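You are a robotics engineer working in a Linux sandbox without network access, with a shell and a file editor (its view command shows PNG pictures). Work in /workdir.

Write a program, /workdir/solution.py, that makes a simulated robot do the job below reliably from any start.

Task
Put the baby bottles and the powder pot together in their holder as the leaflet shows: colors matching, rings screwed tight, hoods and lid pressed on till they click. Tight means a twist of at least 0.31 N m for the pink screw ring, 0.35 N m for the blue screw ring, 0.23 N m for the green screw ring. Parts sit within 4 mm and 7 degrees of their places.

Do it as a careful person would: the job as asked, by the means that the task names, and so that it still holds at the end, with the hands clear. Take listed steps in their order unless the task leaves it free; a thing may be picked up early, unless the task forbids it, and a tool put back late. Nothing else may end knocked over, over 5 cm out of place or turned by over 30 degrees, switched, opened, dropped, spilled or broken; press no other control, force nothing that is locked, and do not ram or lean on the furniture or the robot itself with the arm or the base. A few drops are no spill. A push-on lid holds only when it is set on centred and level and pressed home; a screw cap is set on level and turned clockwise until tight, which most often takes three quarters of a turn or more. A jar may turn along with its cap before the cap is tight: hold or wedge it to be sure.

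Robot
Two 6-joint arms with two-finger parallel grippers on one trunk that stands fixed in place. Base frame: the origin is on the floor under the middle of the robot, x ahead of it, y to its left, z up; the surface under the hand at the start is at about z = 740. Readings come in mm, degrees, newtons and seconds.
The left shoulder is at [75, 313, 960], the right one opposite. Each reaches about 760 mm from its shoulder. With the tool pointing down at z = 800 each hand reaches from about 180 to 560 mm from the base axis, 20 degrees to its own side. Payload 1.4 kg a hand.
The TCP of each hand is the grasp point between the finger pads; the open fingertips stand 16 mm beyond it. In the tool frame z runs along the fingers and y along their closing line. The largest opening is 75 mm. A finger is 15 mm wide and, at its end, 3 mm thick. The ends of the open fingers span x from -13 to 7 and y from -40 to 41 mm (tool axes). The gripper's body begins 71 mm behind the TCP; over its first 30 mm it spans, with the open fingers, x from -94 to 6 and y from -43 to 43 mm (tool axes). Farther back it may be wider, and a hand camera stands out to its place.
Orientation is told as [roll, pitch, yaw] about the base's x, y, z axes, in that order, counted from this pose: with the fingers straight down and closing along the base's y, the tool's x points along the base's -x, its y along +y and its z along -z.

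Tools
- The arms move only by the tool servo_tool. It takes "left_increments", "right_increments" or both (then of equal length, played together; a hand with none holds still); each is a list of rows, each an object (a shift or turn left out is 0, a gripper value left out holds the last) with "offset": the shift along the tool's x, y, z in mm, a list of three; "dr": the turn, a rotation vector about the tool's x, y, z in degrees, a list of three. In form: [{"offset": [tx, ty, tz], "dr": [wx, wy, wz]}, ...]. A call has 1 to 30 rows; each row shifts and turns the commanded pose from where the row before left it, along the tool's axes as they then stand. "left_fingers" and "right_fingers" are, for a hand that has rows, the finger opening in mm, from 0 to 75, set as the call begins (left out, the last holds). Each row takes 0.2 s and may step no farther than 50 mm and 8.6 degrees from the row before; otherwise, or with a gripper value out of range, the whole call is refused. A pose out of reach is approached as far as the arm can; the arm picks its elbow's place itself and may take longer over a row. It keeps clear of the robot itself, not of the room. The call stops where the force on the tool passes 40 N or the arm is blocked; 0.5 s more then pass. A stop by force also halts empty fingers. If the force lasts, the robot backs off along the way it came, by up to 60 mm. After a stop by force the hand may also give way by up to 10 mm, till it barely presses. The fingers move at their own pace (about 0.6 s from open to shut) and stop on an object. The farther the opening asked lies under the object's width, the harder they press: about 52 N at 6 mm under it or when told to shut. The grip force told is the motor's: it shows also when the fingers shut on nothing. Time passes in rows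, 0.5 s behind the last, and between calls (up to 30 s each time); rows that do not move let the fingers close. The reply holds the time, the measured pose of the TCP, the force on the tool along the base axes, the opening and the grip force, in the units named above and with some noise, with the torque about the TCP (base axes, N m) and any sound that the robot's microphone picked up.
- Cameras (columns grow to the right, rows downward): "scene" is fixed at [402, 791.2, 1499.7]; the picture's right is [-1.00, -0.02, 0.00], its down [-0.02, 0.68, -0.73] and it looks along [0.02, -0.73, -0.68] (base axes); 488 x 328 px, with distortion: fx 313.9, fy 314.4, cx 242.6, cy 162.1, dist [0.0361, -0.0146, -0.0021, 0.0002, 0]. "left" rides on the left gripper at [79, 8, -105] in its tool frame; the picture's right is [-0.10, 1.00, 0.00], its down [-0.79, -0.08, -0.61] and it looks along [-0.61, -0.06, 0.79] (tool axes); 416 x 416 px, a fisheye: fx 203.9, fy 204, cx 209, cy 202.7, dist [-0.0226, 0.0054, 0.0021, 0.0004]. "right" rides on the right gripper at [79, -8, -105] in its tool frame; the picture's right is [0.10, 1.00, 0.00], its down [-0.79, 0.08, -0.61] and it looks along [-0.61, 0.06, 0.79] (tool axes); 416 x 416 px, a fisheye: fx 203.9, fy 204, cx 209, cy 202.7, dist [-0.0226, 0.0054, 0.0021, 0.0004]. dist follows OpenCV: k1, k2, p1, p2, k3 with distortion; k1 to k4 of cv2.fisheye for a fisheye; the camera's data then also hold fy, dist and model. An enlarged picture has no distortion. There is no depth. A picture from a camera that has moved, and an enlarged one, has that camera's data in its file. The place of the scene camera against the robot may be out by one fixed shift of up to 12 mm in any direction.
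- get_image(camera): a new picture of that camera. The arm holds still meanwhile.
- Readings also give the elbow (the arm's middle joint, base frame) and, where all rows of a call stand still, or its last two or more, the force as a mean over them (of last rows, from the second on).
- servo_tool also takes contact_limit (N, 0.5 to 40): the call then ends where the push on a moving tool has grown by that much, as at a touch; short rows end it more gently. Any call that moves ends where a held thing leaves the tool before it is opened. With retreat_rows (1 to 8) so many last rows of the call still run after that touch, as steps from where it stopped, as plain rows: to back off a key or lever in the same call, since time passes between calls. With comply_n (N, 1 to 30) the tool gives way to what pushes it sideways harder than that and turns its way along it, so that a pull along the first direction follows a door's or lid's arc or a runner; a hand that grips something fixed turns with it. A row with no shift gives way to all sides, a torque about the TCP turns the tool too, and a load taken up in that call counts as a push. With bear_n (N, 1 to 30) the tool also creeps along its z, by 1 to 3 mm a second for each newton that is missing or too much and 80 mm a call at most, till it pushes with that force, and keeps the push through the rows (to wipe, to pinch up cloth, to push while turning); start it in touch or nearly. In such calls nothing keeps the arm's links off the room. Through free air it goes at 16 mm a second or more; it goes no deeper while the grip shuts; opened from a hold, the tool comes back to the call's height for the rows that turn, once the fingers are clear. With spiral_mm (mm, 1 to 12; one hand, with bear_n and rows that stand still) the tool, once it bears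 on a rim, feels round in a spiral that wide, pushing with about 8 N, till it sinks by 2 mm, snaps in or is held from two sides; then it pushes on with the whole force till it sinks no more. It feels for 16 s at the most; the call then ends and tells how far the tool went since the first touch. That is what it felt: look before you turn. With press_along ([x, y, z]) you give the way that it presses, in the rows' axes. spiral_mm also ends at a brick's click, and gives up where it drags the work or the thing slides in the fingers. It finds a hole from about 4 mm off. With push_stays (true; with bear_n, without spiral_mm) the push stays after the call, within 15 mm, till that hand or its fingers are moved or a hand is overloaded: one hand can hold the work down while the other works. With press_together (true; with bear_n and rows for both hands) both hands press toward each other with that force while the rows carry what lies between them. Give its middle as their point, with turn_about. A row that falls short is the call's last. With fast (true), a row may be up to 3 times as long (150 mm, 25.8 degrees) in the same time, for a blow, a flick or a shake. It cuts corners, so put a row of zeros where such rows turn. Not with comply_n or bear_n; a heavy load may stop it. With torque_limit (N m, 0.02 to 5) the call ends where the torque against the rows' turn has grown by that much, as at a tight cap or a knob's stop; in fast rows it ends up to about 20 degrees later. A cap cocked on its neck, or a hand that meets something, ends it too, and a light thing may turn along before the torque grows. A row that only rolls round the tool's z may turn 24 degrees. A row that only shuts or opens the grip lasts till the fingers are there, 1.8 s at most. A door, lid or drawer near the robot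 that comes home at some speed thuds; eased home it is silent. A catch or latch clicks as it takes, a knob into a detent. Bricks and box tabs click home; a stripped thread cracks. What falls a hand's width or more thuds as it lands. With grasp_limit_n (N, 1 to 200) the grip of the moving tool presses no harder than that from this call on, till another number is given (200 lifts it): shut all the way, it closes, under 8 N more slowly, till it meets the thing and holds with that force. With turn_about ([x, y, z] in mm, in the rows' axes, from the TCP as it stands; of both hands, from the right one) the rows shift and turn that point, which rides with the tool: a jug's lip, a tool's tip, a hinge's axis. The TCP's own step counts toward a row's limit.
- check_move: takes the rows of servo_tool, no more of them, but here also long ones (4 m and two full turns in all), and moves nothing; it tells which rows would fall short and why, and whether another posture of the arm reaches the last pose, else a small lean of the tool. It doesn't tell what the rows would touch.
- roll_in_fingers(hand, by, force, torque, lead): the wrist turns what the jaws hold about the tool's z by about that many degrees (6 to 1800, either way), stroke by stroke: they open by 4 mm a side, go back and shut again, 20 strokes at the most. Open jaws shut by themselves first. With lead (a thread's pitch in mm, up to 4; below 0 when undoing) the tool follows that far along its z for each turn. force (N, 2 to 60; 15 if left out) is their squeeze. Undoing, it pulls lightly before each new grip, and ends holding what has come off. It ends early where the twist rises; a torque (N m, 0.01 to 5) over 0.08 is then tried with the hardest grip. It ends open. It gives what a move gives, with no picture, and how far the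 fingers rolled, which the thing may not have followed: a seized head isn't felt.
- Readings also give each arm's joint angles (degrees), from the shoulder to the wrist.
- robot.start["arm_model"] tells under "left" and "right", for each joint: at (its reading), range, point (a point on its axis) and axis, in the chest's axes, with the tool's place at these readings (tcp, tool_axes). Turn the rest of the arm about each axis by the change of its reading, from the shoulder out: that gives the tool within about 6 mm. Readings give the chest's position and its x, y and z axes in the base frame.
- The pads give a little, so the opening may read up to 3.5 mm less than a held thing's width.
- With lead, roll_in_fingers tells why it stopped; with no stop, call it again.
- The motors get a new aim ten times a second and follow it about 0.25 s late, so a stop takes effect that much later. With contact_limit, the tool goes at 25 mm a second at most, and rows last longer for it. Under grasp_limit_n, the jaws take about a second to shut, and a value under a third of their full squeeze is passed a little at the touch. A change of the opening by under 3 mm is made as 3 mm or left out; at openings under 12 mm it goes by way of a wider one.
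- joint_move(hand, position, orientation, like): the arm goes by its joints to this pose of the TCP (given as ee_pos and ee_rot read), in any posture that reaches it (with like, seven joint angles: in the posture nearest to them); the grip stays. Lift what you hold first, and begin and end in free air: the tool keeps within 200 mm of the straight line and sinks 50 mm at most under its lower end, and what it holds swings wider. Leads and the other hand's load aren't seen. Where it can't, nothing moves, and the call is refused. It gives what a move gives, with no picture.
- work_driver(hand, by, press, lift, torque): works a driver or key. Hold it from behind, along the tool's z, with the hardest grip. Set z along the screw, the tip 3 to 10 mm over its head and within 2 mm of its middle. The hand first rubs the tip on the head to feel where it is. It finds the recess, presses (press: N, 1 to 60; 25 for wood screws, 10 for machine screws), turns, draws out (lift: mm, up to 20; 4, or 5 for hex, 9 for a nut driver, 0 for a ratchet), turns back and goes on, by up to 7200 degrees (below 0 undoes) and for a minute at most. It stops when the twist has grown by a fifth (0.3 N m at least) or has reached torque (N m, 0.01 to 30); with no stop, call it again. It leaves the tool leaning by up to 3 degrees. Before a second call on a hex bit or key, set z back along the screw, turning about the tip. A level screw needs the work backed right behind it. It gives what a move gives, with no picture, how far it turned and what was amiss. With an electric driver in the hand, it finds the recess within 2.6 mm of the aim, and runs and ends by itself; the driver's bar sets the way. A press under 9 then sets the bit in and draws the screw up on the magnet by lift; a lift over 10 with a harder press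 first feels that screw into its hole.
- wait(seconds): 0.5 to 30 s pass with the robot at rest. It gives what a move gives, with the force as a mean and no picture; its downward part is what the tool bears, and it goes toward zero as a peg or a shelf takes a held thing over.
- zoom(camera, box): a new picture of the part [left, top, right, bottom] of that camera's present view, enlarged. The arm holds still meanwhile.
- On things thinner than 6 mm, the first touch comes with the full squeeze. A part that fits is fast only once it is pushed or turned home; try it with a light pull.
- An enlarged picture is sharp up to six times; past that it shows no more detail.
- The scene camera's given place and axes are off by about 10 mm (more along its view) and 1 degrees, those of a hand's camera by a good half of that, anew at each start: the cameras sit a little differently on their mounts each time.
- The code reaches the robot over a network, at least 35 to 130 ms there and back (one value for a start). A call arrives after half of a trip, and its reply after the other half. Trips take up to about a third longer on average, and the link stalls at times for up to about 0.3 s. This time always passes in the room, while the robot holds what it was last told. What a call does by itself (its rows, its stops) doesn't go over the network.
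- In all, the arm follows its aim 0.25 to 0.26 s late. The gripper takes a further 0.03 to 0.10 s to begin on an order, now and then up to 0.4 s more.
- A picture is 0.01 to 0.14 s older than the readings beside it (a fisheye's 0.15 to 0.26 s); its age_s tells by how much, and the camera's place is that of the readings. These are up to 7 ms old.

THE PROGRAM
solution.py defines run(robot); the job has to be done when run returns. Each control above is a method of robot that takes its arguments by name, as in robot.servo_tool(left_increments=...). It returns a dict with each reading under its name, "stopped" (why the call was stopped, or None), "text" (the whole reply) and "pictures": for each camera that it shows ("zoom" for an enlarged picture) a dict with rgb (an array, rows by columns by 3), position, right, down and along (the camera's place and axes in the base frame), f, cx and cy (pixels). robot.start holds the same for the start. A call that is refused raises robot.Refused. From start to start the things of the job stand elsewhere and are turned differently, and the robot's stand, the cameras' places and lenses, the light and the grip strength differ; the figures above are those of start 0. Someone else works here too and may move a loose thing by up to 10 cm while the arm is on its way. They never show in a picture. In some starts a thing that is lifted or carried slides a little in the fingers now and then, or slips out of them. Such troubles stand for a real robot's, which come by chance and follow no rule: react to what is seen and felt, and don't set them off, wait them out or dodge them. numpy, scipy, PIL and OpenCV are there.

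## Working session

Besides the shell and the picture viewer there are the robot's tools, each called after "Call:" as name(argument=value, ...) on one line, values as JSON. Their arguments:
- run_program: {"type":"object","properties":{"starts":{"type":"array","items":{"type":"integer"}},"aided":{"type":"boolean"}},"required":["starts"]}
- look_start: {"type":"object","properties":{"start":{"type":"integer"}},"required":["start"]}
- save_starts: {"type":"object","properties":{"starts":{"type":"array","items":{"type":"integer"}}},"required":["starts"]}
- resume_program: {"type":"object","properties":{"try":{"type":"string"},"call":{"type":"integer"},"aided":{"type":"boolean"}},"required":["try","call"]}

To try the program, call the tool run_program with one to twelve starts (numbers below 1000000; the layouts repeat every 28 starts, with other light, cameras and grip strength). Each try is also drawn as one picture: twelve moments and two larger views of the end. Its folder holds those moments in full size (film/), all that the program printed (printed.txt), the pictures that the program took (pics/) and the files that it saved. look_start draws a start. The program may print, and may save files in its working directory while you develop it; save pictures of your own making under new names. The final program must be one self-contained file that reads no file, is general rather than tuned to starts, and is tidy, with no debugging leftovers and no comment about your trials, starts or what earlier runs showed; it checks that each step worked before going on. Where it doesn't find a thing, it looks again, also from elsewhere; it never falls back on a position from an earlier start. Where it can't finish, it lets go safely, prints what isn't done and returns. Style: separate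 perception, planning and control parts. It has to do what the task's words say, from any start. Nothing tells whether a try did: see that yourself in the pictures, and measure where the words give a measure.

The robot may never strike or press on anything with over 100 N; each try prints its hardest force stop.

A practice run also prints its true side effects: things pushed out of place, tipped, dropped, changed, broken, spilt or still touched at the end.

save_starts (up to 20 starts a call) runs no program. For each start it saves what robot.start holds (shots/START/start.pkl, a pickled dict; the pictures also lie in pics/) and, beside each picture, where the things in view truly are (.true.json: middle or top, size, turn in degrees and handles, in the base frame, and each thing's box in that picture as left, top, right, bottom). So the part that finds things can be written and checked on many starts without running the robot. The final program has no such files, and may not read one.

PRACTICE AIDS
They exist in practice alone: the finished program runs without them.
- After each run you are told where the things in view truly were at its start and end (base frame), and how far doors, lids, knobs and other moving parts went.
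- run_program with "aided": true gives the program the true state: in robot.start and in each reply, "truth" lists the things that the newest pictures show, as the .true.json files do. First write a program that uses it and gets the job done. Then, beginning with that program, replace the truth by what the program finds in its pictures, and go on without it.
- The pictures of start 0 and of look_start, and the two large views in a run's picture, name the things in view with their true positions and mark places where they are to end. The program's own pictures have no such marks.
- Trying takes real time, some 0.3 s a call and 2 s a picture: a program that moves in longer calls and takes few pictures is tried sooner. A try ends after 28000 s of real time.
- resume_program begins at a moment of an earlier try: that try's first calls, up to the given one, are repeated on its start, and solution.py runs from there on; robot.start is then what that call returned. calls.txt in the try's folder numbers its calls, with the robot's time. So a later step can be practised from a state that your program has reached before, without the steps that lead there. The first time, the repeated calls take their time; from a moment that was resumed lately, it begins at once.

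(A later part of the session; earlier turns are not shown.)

```bash
cd /workdir && ls -la . src exp dev && wc -l src/*.py && cat dev/build.sh && cat src/a_geometry.py
```

```text
.:
total 96
drwxr-xr-x 10 agent agent  4096 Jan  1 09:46 .
drwxr-xr-x 22 root  root   4096 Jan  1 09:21 ..
drwxr-xr-x  2 agent agent  4096 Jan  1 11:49 dev
drwxr-xr-x  2 agent agent  4096 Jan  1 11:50 exp
drwxr-xr-x  2 agent agent  4096 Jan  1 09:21 pics
drwxr-xr-x 31 agent agent  4096 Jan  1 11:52 runs
drwxr-xr-x 33 agent agent  4096 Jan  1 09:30 shots
-rw-r--r--  1 agent agent 53462 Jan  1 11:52 solution.py
drwxr-xr-x  2 agent agent  4096 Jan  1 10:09 src
drwxr-xr-x  3 agent agent  4096 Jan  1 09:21 start0
drwxr-xr-x  2 agent agent  4096 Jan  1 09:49 view

dev:
total 1740
drwxr-xr-x  2 agent agent   4096 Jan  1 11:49 .
drwxr-xr-x 10 agent agent   4096 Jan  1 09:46 ..
-rw-r--r--  1 agent agent   3285 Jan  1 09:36 b.py
-rwxr-xr-x  1 agent agent    179 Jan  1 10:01 build.sh
-rw-r--r--  1 agent agent 298320 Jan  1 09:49 cal2.pkl
-rw-r--r--  1 agent agent 209611 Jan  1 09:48 cal20.pkl
-rw-r--r--  1 agent agent 267578 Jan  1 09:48 cal8.pkl
-rw-r--r--  1 agent agent 298354 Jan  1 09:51 calb2.pkl
-rw-r--r--  1 agent agent 210056 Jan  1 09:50 calb20.pkl
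-rw-r--r--  1 agent agent 267612 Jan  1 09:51 calb8.pkl
-rw-r--r--  1 agent agent   1042 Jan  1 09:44 col.py
-rw-r--r--  1 agent agent   4427 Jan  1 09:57 fing.py
-rw-r--r--  1 agent agent   1485 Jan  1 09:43 fr.py
-rw-r--r--  1 agent agent   2339 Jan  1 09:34 k.py
-rw-r--r--  1 agent agent    869 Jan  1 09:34 kin0.py
-rw-r--r--  1 agent agent   1716 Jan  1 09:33 lay.py
-rw-r--r--  1 agent agent   3075 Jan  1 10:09 lib.py
-rw-r--r--  1 agent agent    414 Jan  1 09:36 mm.py
-rw-r--r--  1 agent agent    920 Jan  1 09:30 mont.py
-rw-r--r--  1 agent agent   4307 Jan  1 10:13 o1.txt
-rw-r--r--  1 agent agent   4225 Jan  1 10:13 o2.txt
-rw-r--r--  1 agent agent   3109 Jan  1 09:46 pnp.py
-rw-r--r--  1 agent agent   1001 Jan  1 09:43 prof.py
-rw-r--r--  1 agent agent   1199 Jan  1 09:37 rect.py
-rw-r--r--  1 agent agent   2422 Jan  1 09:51 reg.py
-rw-r--r--  1 agent agent    578 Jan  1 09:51 reg2.py
-rw-r--r--  1 agent agent   3144 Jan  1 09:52 reg3.py
-rw-r--r--  1 agent agent   1553 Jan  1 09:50 repnp.py
-rw-r--r--  1 agent agent   4477 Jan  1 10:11 stock0.pkl
-rw-r--r--  1 agent agent   4135 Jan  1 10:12 stock11.pkl
-rw-r--r--  1 agent agent   4311 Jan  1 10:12 stock2.pkl
-rw-r--r--  1 agent agent   4311 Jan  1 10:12 stock20.pkl
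-rw-r--r--  1 agent agent   4311 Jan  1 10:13 stock24.pkl
-rw-r--r--  1 agent agent   4311 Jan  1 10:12 stock7.pkl
-rw-r--r--  1 agent agent   4477 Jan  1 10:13 stock8.pkl
-rw-r--r--  1 agent agent   4311 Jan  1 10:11 stock9.pkl
-rw-r--r--  1 agent agent    462 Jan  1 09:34 t1.py
-rw-r--r--  1 agent agent    327 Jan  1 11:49 t10.py
-rw-r--r--  1 agent agent    845 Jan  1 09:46 t2.py
-rw-r--r--  1 agent agent    649 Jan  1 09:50 t3.py
-rw-r--r--  1 agent agent    685 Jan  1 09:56 t4.py
-rw-r--r--  1 agent agent    189 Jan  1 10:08 t5.py
-rw-r--r--  1 agent agent    517 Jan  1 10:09 t6.py
-rw-r--r--  1 agent agent    962 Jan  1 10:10 t7.py
-rw-r--r--  1 agent agent    631 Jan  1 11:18 t8.py
-rw-r--r--  1 agent agent    764 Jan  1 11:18 t9.py
-rw-r--r--  1 agent agent    802 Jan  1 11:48 top.py
-rw-r--r--  1 agent agent    568 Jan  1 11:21 v.py

exp:
total 60
drwxr-xr-x  2 agent agent 4096 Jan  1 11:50 .
drwxr-xr-x 10 agent agent 4096 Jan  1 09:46 ..
-rw-r--r--  1 agent agent 6266 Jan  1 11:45 common.py
-rw-r--r--  1 agent agent 2358 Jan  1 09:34 e1.py
-rw-r--r--  1 agent agent  744 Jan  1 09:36 e2.py
-rw-r--r--  1 agent agent 1013 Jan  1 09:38 e3.py
-rw-r--r--  1 agent agent 1731 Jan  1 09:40 e4.py
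-rw-r--r--  1 agent agent  714 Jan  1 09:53 e5.py
-rw-r--r--  1 agent agent 1389 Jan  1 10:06 e6.py
-rw-r--r--  1 agent agent 1394 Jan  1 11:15 p1.py
-rw-r--r--  1 agent agent 4217 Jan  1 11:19 p2.py
-rw-r--r--  1 agent agent 3343 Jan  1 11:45 p3.py
-rw-r--r--  1 agent agent 1045 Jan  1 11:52 p4.py

src:
total 64
drwxr-xr-x  2 agent agent  4096 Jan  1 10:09 .
drwxr-xr-x 10 agent agent  4096 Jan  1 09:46 ..
-rw-r--r--  1 agent agent  7097 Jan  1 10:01 a_geometry.py
-rw-r--r--  1 agent agent  7421 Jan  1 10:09 b_models.py
-rw-r--r--  1 agent agent 10941 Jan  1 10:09 c_vision.py
-rw-r--r--  1 agent agent  4327 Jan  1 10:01 d_calibration.py
-rw-r--r--  1 agent agent 10509 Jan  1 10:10 e_search.py
-rw-r--r--  1 agent agent  5856 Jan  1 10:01 h_control.py
  206 src/a_geometry.py
  142 src/b_models.py
  230 src/c_vision.py
   91 src/d_calibration.py
  218 src/e_search.py
  135 src/h_control.py
 1022 total
#!/bin/bash
# usage: build.sh [extra files]
cd /workdir; cat src/[a-y]_*.py "$@" > solution.py; python3 -c "import ast;ast.parse(open('solution.py').read())" && wc -l solution.py
"""Assembles a baby bottle set in its holder with two soft-jointed arms.

Sections: geometry, models, perception, planning, control and the job itself.
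Lengths are in mm, angles in degrees, poses are 4 x 4 matrices in the base frame.
"""
import itertools
from dataclasses import dataclass, field

import cv2
import numpy as np
from scipy import ndimage
from scipy.optimize import least_squares
from scipy.spatial import ConvexHull
from scipy.spatial.transform import Rotation

# =============================================================================
# Geometry
# =============================================================================

X, Y, Z = np.eye(3)
TABLE = 740.0
SIDE = {"left": 1, "right": -1}
DOWN = np.diag([-1.0, 1.0, -1.0])

UPPER_ARM = 264.0
FOREARM = np.array([245.0, 0.0, 60.0])
WRIST_LINK = 74.0
WRIST_TO_TCP = np.array([44.0, 0.0, 166.3])
JOINT_MIN = np.array([-148.0, -88.0, 14.0, -88.0, 2.0, -118.0])
JOINT_MAX = np.array([173.0, 118.0, 175.0, 88.0, 178.0, 118.0])


def unit(v):
    v = np.asarray(v, float)
    return v / np.maximum(np.linalg.norm(v, axis=-1, keepdims=True), 1e-12)


def length(v):
    return np.linalg.norm(v, axis=-1)


def wrap(angle):
    return (angle + 180.0) % 360.0 - 180.0


def heading(v):
    return np.degrees(np.arctan2(v[..., 1], v[..., 0]))


def direction(angle):
    a = np.radians(angle)
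    return np.stack([np.cos(a), np.sin(a), 0.0 * a], -1)


def angle_between(a, b):
    return np.degrees(np.arccos(np.clip(np.sum(unit(a) * unit(b), -1), -1, 1)))


def flat(v):
    return np.asarray(v, float) * [1.0, 1.0, 0.0]


def ramp(x, low, high):
    return np.clip((x - low) / (high - low), 0.0, 1.0)


def about(axis, angle):
    """Rotations about the coordinate axis 0, 1 or 2; the angle may be an array."""
    a = np.radians(np.asarray(angle, float))
    i, j = (axis + 1) % 3, (axis + 2) % 3
    m = np.zeros(a.shape + (3, 3))
    m[..., axis, axis] = 1.0
    m[..., i, i] = m[..., j, j] = np.cos(a)
    m[..., j, i] = np.sin(a)
    m[..., i, j] = -np.sin(a)
    return m


def turn(vector):
    return Rotation.from_rotvec(vector, degrees=True).as_matrix()


def turn_vector(matrix):
    return Rotation.from_matrix(matrix).as_rotvec(degrees=True)


def align(a, b):
    """The smallest rotation that takes direction a to direction b."""
    axis = np.cross(a, b)
    if length(axis) < 1e-9:
        axis = np.cross(a, [0.6, 0.8, 0.0])
    return turn(unit(axis) * angle_between(a, b))


def pose(position=(0.0, 0.0, 0.0), rotation=np.eye(3)):
    position, rotation = np.asarray(position, float), np.asarray(rotation, float)
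    t = np.zeros(np.broadcast_shapes(position.shape[:-1], rotation.shape[:-2]) + (4, 4))
    t[..., :3, :3], t[..., :3, 3], t[..., 3, 3] = rotation, position, 1.0
    return t


def rotated(rotation, v):
    return np.einsum("...ij,...j->...i", rotation, v)


def inverse(t):
    back = np.swapaxes(t[..., :3, :3], -1, -2)
    return pose(-rotated(back, t[..., :3, 3]), back)


def apply(t, points):
    """One point or a list of points, moved by one pose or by each of several."""
    points = np.asarray(points, float)
    moved = points @ np.swapaxes(t[..., :3, :3], -1, -2)
    return moved + (t[..., :3, 3] if points.ndim == 1 else t[..., None, :3, 3])


def shifted(t, offset):
    return pose(t[..., :3, 3] + offset, t[..., :3, :3])


def turned(t, rotation, centre):
    return pose(centre + rotated(rotation, t[..., :3, 3] - centre), rotation @ t[..., :3, :3])


def blend(a, b, share):
    """Poses on the straight way from a to b."""
    share = np.asarray(share, float)[..., None]
    swing = turn_vector(a[:3, :3].T @ b[:3, :3])
    return pose(a[:3, 3] + share * (b[:3, 3] - a[:3, 3]), a[:3, :3] @ turn(share * swing))


def tool_rotation(yaw, lean):
    """Fingers closing level; a positive lean swings them away from the camera's side."""
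    return about(2, yaw) @ about(1, -np.asarray(lean, float)) @ DOWN


def arm_base(hand):
    return np.array([60.0, 300.0 * SIDE[hand], 960.0])


def arm_chain(hand, q):
    """Tool pose, joint origins and joint axes for one or many sets of joint angles."""
    s, q = SIDE[hand], np.asarray(q, float)
    r1 = about(2, -s * q[..., 0])
    r2 = r1 @ about(1, q[..., 1])
    r3 = r2 @ about(1, q[..., 2] - 90)
    r4 = r3 @ about(1, q[..., 3] - 90)
    r5 = r4 @ about(0, s * (q[..., 4] - 90))
    tool = r5 @ about(2, s * q[..., 5]) @ DOWN
    shoulder = arm_base(hand) + 20.0 * r1[..., 0]
    elbow = shoulder + UPPER_ARM * r2[..., 2]
    knuckle = elbow + r3 @ FOREARM
    wrist = knuckle - WRIST_LINK * r4[..., 2]
    origins = np.stack([arm_base(hand) + 0 * wrist, shoulder, elbow, knuckle, wrist, wrist], -2)
    pitch = r1[..., 1]
    axes = np.stack([-s * r1[..., 2], pitch, pitch, pitch, s * r4[..., 0], s * r5[..., 2]], -2)
    return pose(wrist + tool @ WRIST_TO_TCP, tool), origins, axes


def forward(hand, q):
    return arm_chain(hand, q)[0]


def inverse_kinematics(hand, t):
    """Joint angles for one or many tool poses; NaN where the arm is too short."""
    s, r = SIDE[hand], t[..., :3, :3]
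    wrist = t[..., :3, 3] - r @ WRIST_TO_TCP - arm_base(hand)
    azimuth = heading(wrist)
    local = about(2, -azimuth) @ r
    pitch = np.degrees(np.arctan2(local[..., 0, 2], local[..., 2, 2])) % 360
    swing = np.degrees(np.arcsin(np.clip(local[..., 1, 2], -1, 1)))
    roll = heading((about(0, -swing) @ about(1, 180 - pitch) @ local @ DOWN)[..., 0])
    out = length(wrist[..., :2]) - 20.0 - WRIST_LINK * np.sin(np.radians(pitch))
    up = wrist[..., 2] - WRIST_LINK * np.cos(np.radians(pitch))
    fore = length(FOREARM)
    cosine = (out ** 2 + up ** 2 - UPPER_ARM ** 2 - fore ** 2) / (2 * UPPER_ARM * fore)
    bend = np.arccos(np.where(np.abs(cosine) <= 1, cosine, np.nan))
    q2 = np.degrees(np.arctan2(out, up) - np.arctan2(fore * np.sin(bend), UPPER_ARM + fore * cosine))
    q3 = np.degrees(bend + np.arctan2(FOREARM[2], FOREARM[0]))
    return np.stack([-s * azimuth, q2, q3, pitch - q2 - q3, 90 + s * swing, s * roll], -1)


def joint_room(q):
    """Degrees left to the nearest joint limit; negative where the pose is out of reach."""
    return np.nan_to_num(np.minimum(q - JOINT_MIN, JOINT_MAX - q).min(-1), nan=-99.0)


def jacobian(hand, q, point=None):
    """Shift of a point on the tool and turn of the tool, per degree of each joint."""
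    tool, origins, axes = arm_chain(hand, q)
    point = tool[:3, 3] if point is None else point
    return np.vstack([np.radians(1.0) * np.cross(axes, point - origins).T, axes.T])


def gravity_load(hand, q):
    """Rough torque in N m that the arm's own weight puts on each joint."""
    tool, origins, axes = arm_chain(hand, q)
    o = np.moveaxis(origins, -2, 0)
    masses = [((o[1] + o[2]) / 2, 1.4), ((o[2] + o[3]) / 2, 1.0), (o[3], 0.45), (o[4], 0.4),
              (apply(tool, [-44.0, 0.0, -100.0]), 0.8)]
    load = np.zeros(np.shape(q))
    for link, (centre, mass) in enumerate(masses, 2):
        moment = np.cross(centre[..., None, :] - origins, -9.81e-3 * mass * Z)
        load[..., :link] += np.sum(moment * axes, -1)[..., :link]
    return load
```

```bash
cd /workdir && cat src/b_models.py src/c_vision.py
```

```text
# =============================================================================
# Models of the parts and of the gripper
# =============================================================================

class Shape:
    """A body of revolution. Its profile runs (radius, height) from the bottom, round the outside.

    painted lists the profile's segments that bear the part's colour (all, if left out). The largest patch of
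    that colour has its middle at the height mark and shows an area of about patch mm2.
    """

    def __init__(self, profile, patch, mark, painted=None, centre=None):
        self.profile = np.array(profile, float)
        self.start, self.end = self.profile[:-1], self.profile[1:]
        step = unit(self.end - self.start)
        self.normal = np.c_[step[:, 1], -step[:, 0]]
        count = len(self.start)
        self.painted = np.isin(np.arange(count), range(count) if painted is None else painted)
        self.radius, self.height = self.profile.max(0)
        self.patch, self.mark = patch, mark * Z
        self.centre = (self.height / 2 if centre is None else centre) * Z

    def hit(self, eye, rays):
        """For each ray from the eye: its multiple at the first hit (inf if none) and the segment."""
        (r0, z0), (r1, z1) = self.start.T, self.end.T
        level = z0 == z1
        slope = (r1 - r0) / np.where(level, 1.0, z1 - z0)
        rise = np.where(np.abs(rays[:, 2:]) < 1e-9, 1e-9, rays[:, 2:])
        at_eye = r0 + slope * (eye[2] - z0)
        a = np.sum(rays[:, :2] ** 2, 1)[:, None] - (slope * rise) ** 2
        b = (rays[:, :2] @ eye[:2])[:, None] - slope * rise * at_eye
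        c = eye[:2] @ eye[:2] - at_eye ** 2
        root = np.sqrt(np.where(b * b - a * c >= 0, b * b - a * c, np.nan))
        a = np.where(np.abs(a) < 1e-12, 1e-12, a)
        t = np.stack([(-b - root) / a, (-b + root) / a])
        z = eye[2] + t * rise
        t = np.where((t > 0) & ((z - z0) * (z - z1) <= 0), t, np.inf).min(0)
        plane = (z0 - eye[2]) / rise
        r = np.hypot(eye[0] + plane * rays[:, :1], eye[1] + plane * rays[:, 1:2])
        t = np.where(level, np.where((plane > 0) & ((r - r0) * (r - r1) <= 0), plane, np.inf), t)
        return t.min(1), t.argmin(1)

    def edges(self, eye, spacing):
        """Points and tangents of the rims and outlines that may show from the eye."""
        points, tangents = [], []
        for i in range(1, len(self.start)):
            r, z = self.profile[i]
            before, after = self.normal[i - 1], self.normal[i]
            ring = direction(np.linspace(0, 360, int(np.clip(6.3 * r / spacing, 8, 90)), endpoint=False))
            rim = r * ring + z * Z
            sight = eye - rim
            faces = [n[0] * np.sum(ring * sight, 1) + n[1] * sight[:, 2] > 0 for n in (before, after)]
            marked = before @ after < 0.75 or self.painted[i - 1] != self.painted[i]
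            shows = (faces[0] != faces[1]) | (faces[0] & marked)
            points.append(rim[shows])
            tangents.append(np.cross(Z, ring[shows]))
        for a, b, n in zip(self.start, self.end, self.normal):
            if n[0] < 0.05:
                continue
            cosine = (n[0] * a[0] + n[1] * (a[1] - eye[2])) / (n[0] * max(length(eye[:2]), 1e-6))
            count = int(min(length(b - a) / spacing, 30))
            if abs(cosine) < 1 and count:
                r, z = (a + np.outer((np.arange(count) + 0.5) / count, b - a)).T
                for sign in (-1, 1):
                    out = direction(heading(eye) + sign * np.degrees(np.arccos(cosine)))
                    points.append(np.outer(r, out) + np.outer(z, Z))
                    tangents.append(np.tile(unit((b - a)[0] * out + (b - a)[1] * Z), (count, 1)))
        return np.vstack(points), np.vstack(tangents)


SHAPES = {
    "bottle": Shape([(0, 0), (24.2, 0), (25.6, 1.5), (25.6, 11.5), (25.8, 18.5), (25.6, 70.2), (25.8, 81.5),
                     (25.6, 84), (17.6, 98), (17.6, 112), (15.6, 112), (15.6, 98), (0, 98)],
                    560, 76, painted=[3, 5], centre=80),
    "pot": Shape([(0, 0), (24.5, 0), (26, 1.5), (26, 52), (21.8, 52), (21.8, 61), (18.6, 61), (18.6, 52),
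                  (0, 52)], 3200, 32, centre=50),
    "vent": Shape([(0, 0), (3.6, 0), (3.6, 81), (10.5, 81), (14.3, 84), (14.3, 87), (17.5, 87), (17.5, 90),
                   (9, 90), (9, 100), (0, 100)], 1050, 72, centre=88),
    "teat": Shape([(0, 0), (17.5, 0), (17.5, 2.5), (13.4, 2.5), (13.4, 12), (12.4, 15.7), (10, 19.5), (7, 23),
                   (5.5, 27), (5.1, 28.5), (5.6, 31.5), (3.5, 36), (0, 36)], 1000, 9, centre=8),
    "ring": Shape([(19, 0), (26, 0), (26, 13.3), (21.9, 13.3), (21.9, 21.5), (14.3, 21.5), (14.3, 17.5),
                   (19, 17.5), (19, 0)], 1900, 11, centre=15),
    "hood": Shape([(0, 0), (26, 0), (26, 43), (24, 45), (0, 45)], 3000, 23, centre=30),
    "lid": Shape([(0, 0), (26, 0), (26, 11), (25, 12), (0, 12)], 2200, 6),
    "well": Shape([(27, 0), (31.5, 0), (31.5, 26), (29.8, 26), (27, 23.5), (27, 0)], 2200, 13, centre=20),
}
PLATE = 8.0
WELL_PITCH = 80.0
WELL_ORDER = ("pink", "blue", "green", "yellow")


class Block:
    """A convex body, given by its corners."""

    def __init__(self, corners):
        self.corners = np.array(corners, float)
        self.planes = np.unique(ConvexHull(self.corners).equations.round(6), axis=0)

    def hit(self, eye, rays):
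        toward = rays @ self.planes[:, :3].T
        t = -(self.planes[:, :3] @ eye + self.planes[:, 3]) / np.where(np.abs(toward) < 1e-9, 1e-9, toward)
        enter, leave = np.where(toward < 0, t, -np.inf).max(1), np.where(toward >= 0, t, np.inf).min(1)
        return np.where((enter < leave) & (enter > 0), enter, np.inf), np.zeros(len(rays), int)


def box(xs, ys, zs):
    return list(itertools.product(xs, ys, zs))


def along(corners, spacing):
    """Points about evenly spread along a polyline, with its direction at each."""
    corners = np.asarray(corners, float)
    points, tangents = [], []
    for a, b in zip(corners, corners[1:]):
        count = max(1, int(round(length(b - a) / spacing)))
        points.append(a + np.outer((np.arange(count) + 0.5) / count, b - a))
        tangents.append(np.tile(unit(b - a), (count, 1)))
    return np.vstack(points), np.vstack(tangents)


# One finger in tool axes, with y counted outward from its pad. The edges are those that its camera sees.
FINGER_EDGES = ([(-45.3, 1.9, -30), (-35.1, 1.2, -19), (-25, 0.5, -8), (-17.8, 0, 0), (-13.4, 0, 5), (-7.9, 0, 12)],
                [(7.5, 0.5, 13), (7.5, 2, 13)],
                [(7.5, 2.5, 11), (7.7, 3.5, 4), (7.4, 5, -3), (7.4, 6.7, -13), (8.3, 12, -28), (8.2, 18.3, -43)])
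FINGER_PIECES = (box([-8, 8], [-0.3, 3], [14]) + box([-30, 8], [-0.3, 7.2], [-13]),
                 box([-30, 8], [0, 7.2], [-13]) + box([-96, 9], [1, 28], [-58, -72]) + box([-96], [1, 12], [-46]))
PALM = (Block(box([-96, 10], [-48, 48], [-103, -62])), Block(box([-75, -12], [-32, 32], [-230, -100])))
FINGERTIP = 15.0
WIDEST = 75.0


def finger_points(points, opening):
    """Points of one finger as they lie on both fingers at an opening."""
    shifted_out = np.asarray(points, float) + opening / 2 * Y
    return np.vstack([shifted_out, shifted_out * [1, -1, 1]])


def gripper_blocks(opening):
    pieces = [half for piece in FINGER_PIECES for half in np.split(finger_points(piece, opening), 2)]
    return [Block(piece) for piece in pieces] + list(PALM)


# =============================================================================
# Perception: pictures, colours and the fitting of shapes
# =============================================================================

# Hue and its tolerance, and the saturations between which a colour sets in. They are measured in
# log-chroma about grey, after the table's wood has been brought to its usual tint.
WOOD_TINT = np.array([0.19, -0.30])
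COLOURS = {"pink": (12, 32, 0.15, 0.32), "blue": (138, 20, 0.2, 0.4), "teal": (183, 18, 0.2, 0.42),
           "green": (234, 26, 0.17, 0.38), "yellow": (281, 14, 0.5, 0.8), "amber": (296, 14, 0.46, 0.62)}


def log_chroma(rgb):
    logs = np.log(rgb + 4.0)
    return np.stack([logs[..., 0] - logs[..., 1], logs[..., 2] - logs[..., 1]], -1)


def sample(image, pixels):
    pixels = np.asarray(pixels, np.float32)
    rows = pixels.reshape(len(pixels), -1, 2)
    values = cv2.remap(image, rows[..., 0], rows[..., 1], cv2.INTER_LINEAR, borderMode=cv2.BORDER_REPLICATE)
    return values.reshape(pixels.shape[:-1] + image.shape[2:])


class Lens:
    def __init__(self, data):
        self.focal = np.array([data["f"], data.get("fy", data["f"])], float)
        self.middle = np.array([data["cx"], data["cy"]], float)
        self.fisheye = data.get("model") == "fisheye"
        self.dist = np.array(data["dist"][:4], float) if self.fisheye else np.zeros(4)
        self.size = np.array(data["rgb"].shape[1::-1], float)

    def bent(self, angle):
        return angle * (1 + np.polyval(self.dist[::-1], angle ** 2) * angle ** 2)

    def project(self, v):
        if self.fisheye:
            plane = unit(v[..., :2]) * self.bent(np.arctan2(length(v[..., :2]), v[..., 2]))[..., None]
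        else:
            plane = v[..., :2] / np.maximum(v[..., 2:], 1e-3)
        return plane * self.focal + self.middle

    def rays(self, pixels):
        plane = (np.asarray(pixels, float) - self.middle) / self.focal
        if not self.fisheye:
            return unit(np.concatenate([plane, np.ones_like(plane[..., :1])], -1))
        angle = seen = length(plane)[..., None]
        for _ in range(4):
            angle = angle + seen - self.bent(angle)
        return np.concatenate([unit(plane) * np.sin(angle), np.cos(angle)], -1)

    def covers(self, pixels, margin=3.0):
        inside = np.all((pixels >= margin) & (pixels <= self.size - 1 - margin), -1)
        return inside & (length(pixels - self.middle) < 222 - margin) if self.fisheye else inside


class Picture:
    """A hand camera's picture with its lens, its colour maps and the arm's state when it was taken."""

    def __init__(self, data, arm):
        self.lens, self.tint = Lens(data), arm.tint
        self.model, self.q, self.slack = arm.model, arm.q, arm.slack
        self.rgb = cv2.GaussianBlur(data["rgb"].astype(np.float32), (0, 0), 0.7)
        self.gripper = gripper_blocks(arm.opening)
        self.maps = {}
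        self.locate()

    def locate(self):
        self.tool = self.model.tool(self.q, self.slack)
        self.camera = self.tool @ self.model.mount
        self.eye = self.camera[:3, 3]

    def pixel_size(self, point):
        return length(point - self.eye) / self.lens.focal[0]

    def pixels(self, points):
        return self.lens.project(apply(inverse(self.camera), points))

    def rays(self, pixels):
        return self.lens.rays(pixels) @ self.camera[:3, :3].T

    def on_level(self, pixels, z):
        rays = self.rays(pixels)
        return self.eye + rays * ((z - self.eye[2]) / np.minimum(rays[..., 2:], -1e-3))

    def colour(self, name):
        """How much each pixel looks like the colour, from 0 to 1."""
        if name not in self.maps:
            chroma = log_chroma(self.rgb) - self.tint + WOOD_TINT
            strength, light = length(chroma), self.rgb.max(-1)
            if name == "wood":
                match = ramp(length(chroma - WOOD_TINT), 0.15, 0.08)
            elif name == "cream":
                match = ramp(length(chroma - 0.4 * WOOD_TINT), 0.17, 0.08) * ramp(light, 55, 75)
            elif name == "white":
                match = ramp(strength, 0.22, 0.12) * ramp(light, 65, 90)
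            else:
                hue, spread, low, high = COLOURS[name]
                match = ramp(np.abs(wrap(heading(chroma) - hue)), 1.4 * spread, 0.7 * spread)
                match = match * ramp(strength, low, high) * ramp(light, 25, 45)
            self.maps[name] = match.astype(np.float32)
        return self.maps[name]

    def hidden(self, points, others=()):
        """Which points lie behind the gripper or behind one of the given (shape, pose) pairs."""
        covered = np.zeros(len(points), bool)
        for body, place in [(block, self.tool) for block in self.gripper] + list(others):
            local = inverse(place)
            eye = apply(local, self.eye)
            covered |= body.hit(eye, apply(local, points) - eye)[0] < 1.0
        return covered


@dataclass
class Outline:
    """Edge points of a shape as a picture should show them."""
    points: np.ndarray
    pixels: np.ndarray
    normals: np.ndarray
    coloured: np.ndarray
    share: float


@dataclass
class Fit:
    pose: np.ndarray
    quality: float
    share: float
    information: np.ndarray


def outline(picture, shape, place, others=()):
    """The visible edges; the normal of a colour edge points away from the colour."""
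    eye = apply(inverse(place), picture.eye)
    pixel = length(eye - shape.centre) / picture.lens.focal[0]
    points, tangents = shape.edges(eye, max(2.5 * pixel, 1.6))
    world = apply(place, points)
    pixels = picture.pixels(world)
    along = unit(picture.pixels(apply(place, points + 0.1 * tangents)) - pixels)
    normals = along[:, ::-1] * [1, -1]
    sight = points - eye
    reach, _ = shape.hit(eye, sight * (1 - 1.0 / length(sight))[:, None])
    paint, face = [], []
    for sign in (-1, 1):
        t, segment = shape.hit(eye, picture.rays(pixels + 1.6 * sign * normals) @ place[:3, :3])
        paint.append(np.isfinite(t) & shape.painted[segment])
        face.append(np.where(np.isfinite(t), segment, -1))
    normals[paint[1] & ~paint[0]] *= -1
    own = (reach > 1) & (face[0] != face[1])
    shown = own & picture.lens.covers(pixels)
    shown[shown] = ~picture.hidden(world[shown], others)
    return Outline(points[shown], pixels[shown], normals[shown], (paint[0] != paint[1])[shown],
                   shown.sum() / max(own.sum(), 1))


def best_shift(picture, colour, edge, reach):
    """The shift in the picture that best lays the colour edges on the colour's borders."""
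    pixels, normals = edge.pixels[edge.coloured], edge.normals[edge.coloured]
    pick = slice(None, None, len(pixels) // 80 + 1)
    pixels, normals, match = pixels[pick], normals[pick], picture.colour(colour)
    step = max(1.0, reach / 14)
    line = np.arange(-reach, reach + 0.01, step)
    shifts = np.stack(np.meshgrid(line, line), -1).reshape(-1, 1, 2)
    gap = max(1.5, step) * normals
    score = np.mean(sample(match, shifts + pixels - gap) - sample(match, shifts + pixels + gap), 1)
    return shifts[np.argmax(score - 0.05 * length(shifts[:, 0]) / reach), 0]


def find_edges(picture, colour, edge, reach):
    """For each model point: how far along its normal the picture's edge lies, and how clear it is."""
    offsets = np.arange(-np.ceil(reach) - 2.5, np.ceil(reach) + 2.6, 0.5)
    line = edge.pixels[:, None] + offsets[:, None] * edge.normals[:, None]
    rgb, match = sample(picture.rgb, line), sample(picture.colour(colour), line)
    change = length(np.log((rgb[:, 6:-4] + 15) / (rgb[:, 4:-6] + 15)))
    border = np.clip(match[:, :-10] - match[:, 10:], 0, 1)
    offsets = offsets[5:-5]
    gate = np.where(edge.coloured[:, None], 0.15 + border, 1.0)
    score = np.sqrt(change) * gate * np.exp(-0.5 * (offsets / (1.2 * reach)) ** 2)
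    score[:, 1:-1] *= (change[:, 1:-1] >= change[:, :-2]) & (change[:, 1:-1] >= change[:, 2:])
    best = score[:, 1:-1].argmax(1) + 1
    rows = np.arange(len(best))
    before, peak, after = (change[rows, best + k] for k in (-1, 0, 1))
    fine = np.clip(0.5 * (before - after) / np.minimum(before - 2 * peak + after, -1e-6), -1, 1)
    clear = ramp(peak, 0.015, 0.06) * (score[rows, best] > 0)
    return offsets[best] + 0.5 * fine, clear * np.where(edge.coloured, 0.2 + 0.8 * ramp(border[rows, best], 0, 0.5), 0.5)


def fit_shape(picture, shape, colour, place, search=8.0, spread=(10.0, 10.0, 10.0), tilt=0.0, others=()):
    """Fits a shape's pose to the picture's edges, from a guess that is off by up to search mm.

    spread (per base axis, or a covariance) and tilt tell how far the shape may shift and lean.
    """
    spread = np.asarray(spread, float)
    prior = np.zeros((5, 5))
    prior[:3, :3] = np.linalg.inv(np.diag(spread ** 2) if spread.ndim == 1 else spread)
    prior[3:, 3:] = np.eye(2) / max(tilt, 1e-3) ** 2
    centre = apply(place, shape.centre)
    pixel = picture.pixel_size(centre)
    edge = outline(picture, shape, place, others)
    if len(edge.points) < 12:
        return Fit(place, 0.0, 0.0, np.zeros((3, 3)))
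    state = np.zeros(5)
    if search > 2.5 * pixel and edge.coloured.sum() >= 8:
        at = picture.pixels(centre)
        wanted = picture.rays(at + best_shift(picture, colour, edge, search / pixel))
        across = np.eye(3) - np.outer(wanted, wanted)
        state[:3] = np.linalg.solve(across / 0.05 + prior[:3, :3], across @ (picture.eye - centre) / 0.05)
    widest = max(3.0, min(search, 3.5) / pixel)
    for reach in np.geomspace(widest, 2.0, 5):
        now = turned(shifted(place, state[:3]), turn(place[:3, :2] @ state[3:]), centre + state[:3])
        edge = outline(picture, shape, now, others)
        if len(edge.points) < 12:
            return Fit(place, 0.0, 0.0, np.zeros((3, 3)))
        offset, clear = find_edges(picture, colour, edge, reach)
        world = apply(now, edge.points)
        slope = np.stack([np.sum((picture.pixels(world + 0.1 * a) - edge.pixels) * edge.normals, 1) / 0.1
                          for a in np.eye(3)], 1)
        swing = np.radians(1.0) * np.cross(world - centre - state[:3], slope) @ place[:3, :2]
        slope, step = np.c_[slope, swing], np.zeros(5)
        for width in (reach, 0.6 * reach, 0.4 * reach, 0.4 * reach):
            miss = offset - slope @ step
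            weight = clear / (1 + (miss / width) ** 2) ** 2 * min(1.0, 60.0 / len(clear)) / 0.5 ** 2
            normal = slope.T @ (weight[:, None] * slope)
            step = np.linalg.solve(normal + prior, slope.T @ (weight * offset) - prior @ state)
        state += step
    now = turned(shifted(place, state[:3]), turn(place[:3, :2] @ state[3:]), centre + state[:3])
    close = np.abs(offset - slope @ step) < max(0.8, 0.4 / pixel)
    judged = edge.coloured if edge.coloured.sum() >= 8 else np.ones(len(close), bool)
    return Fit(now, float(np.mean((clear * close)[judged])), edge.share, normal[:3, :3])
```

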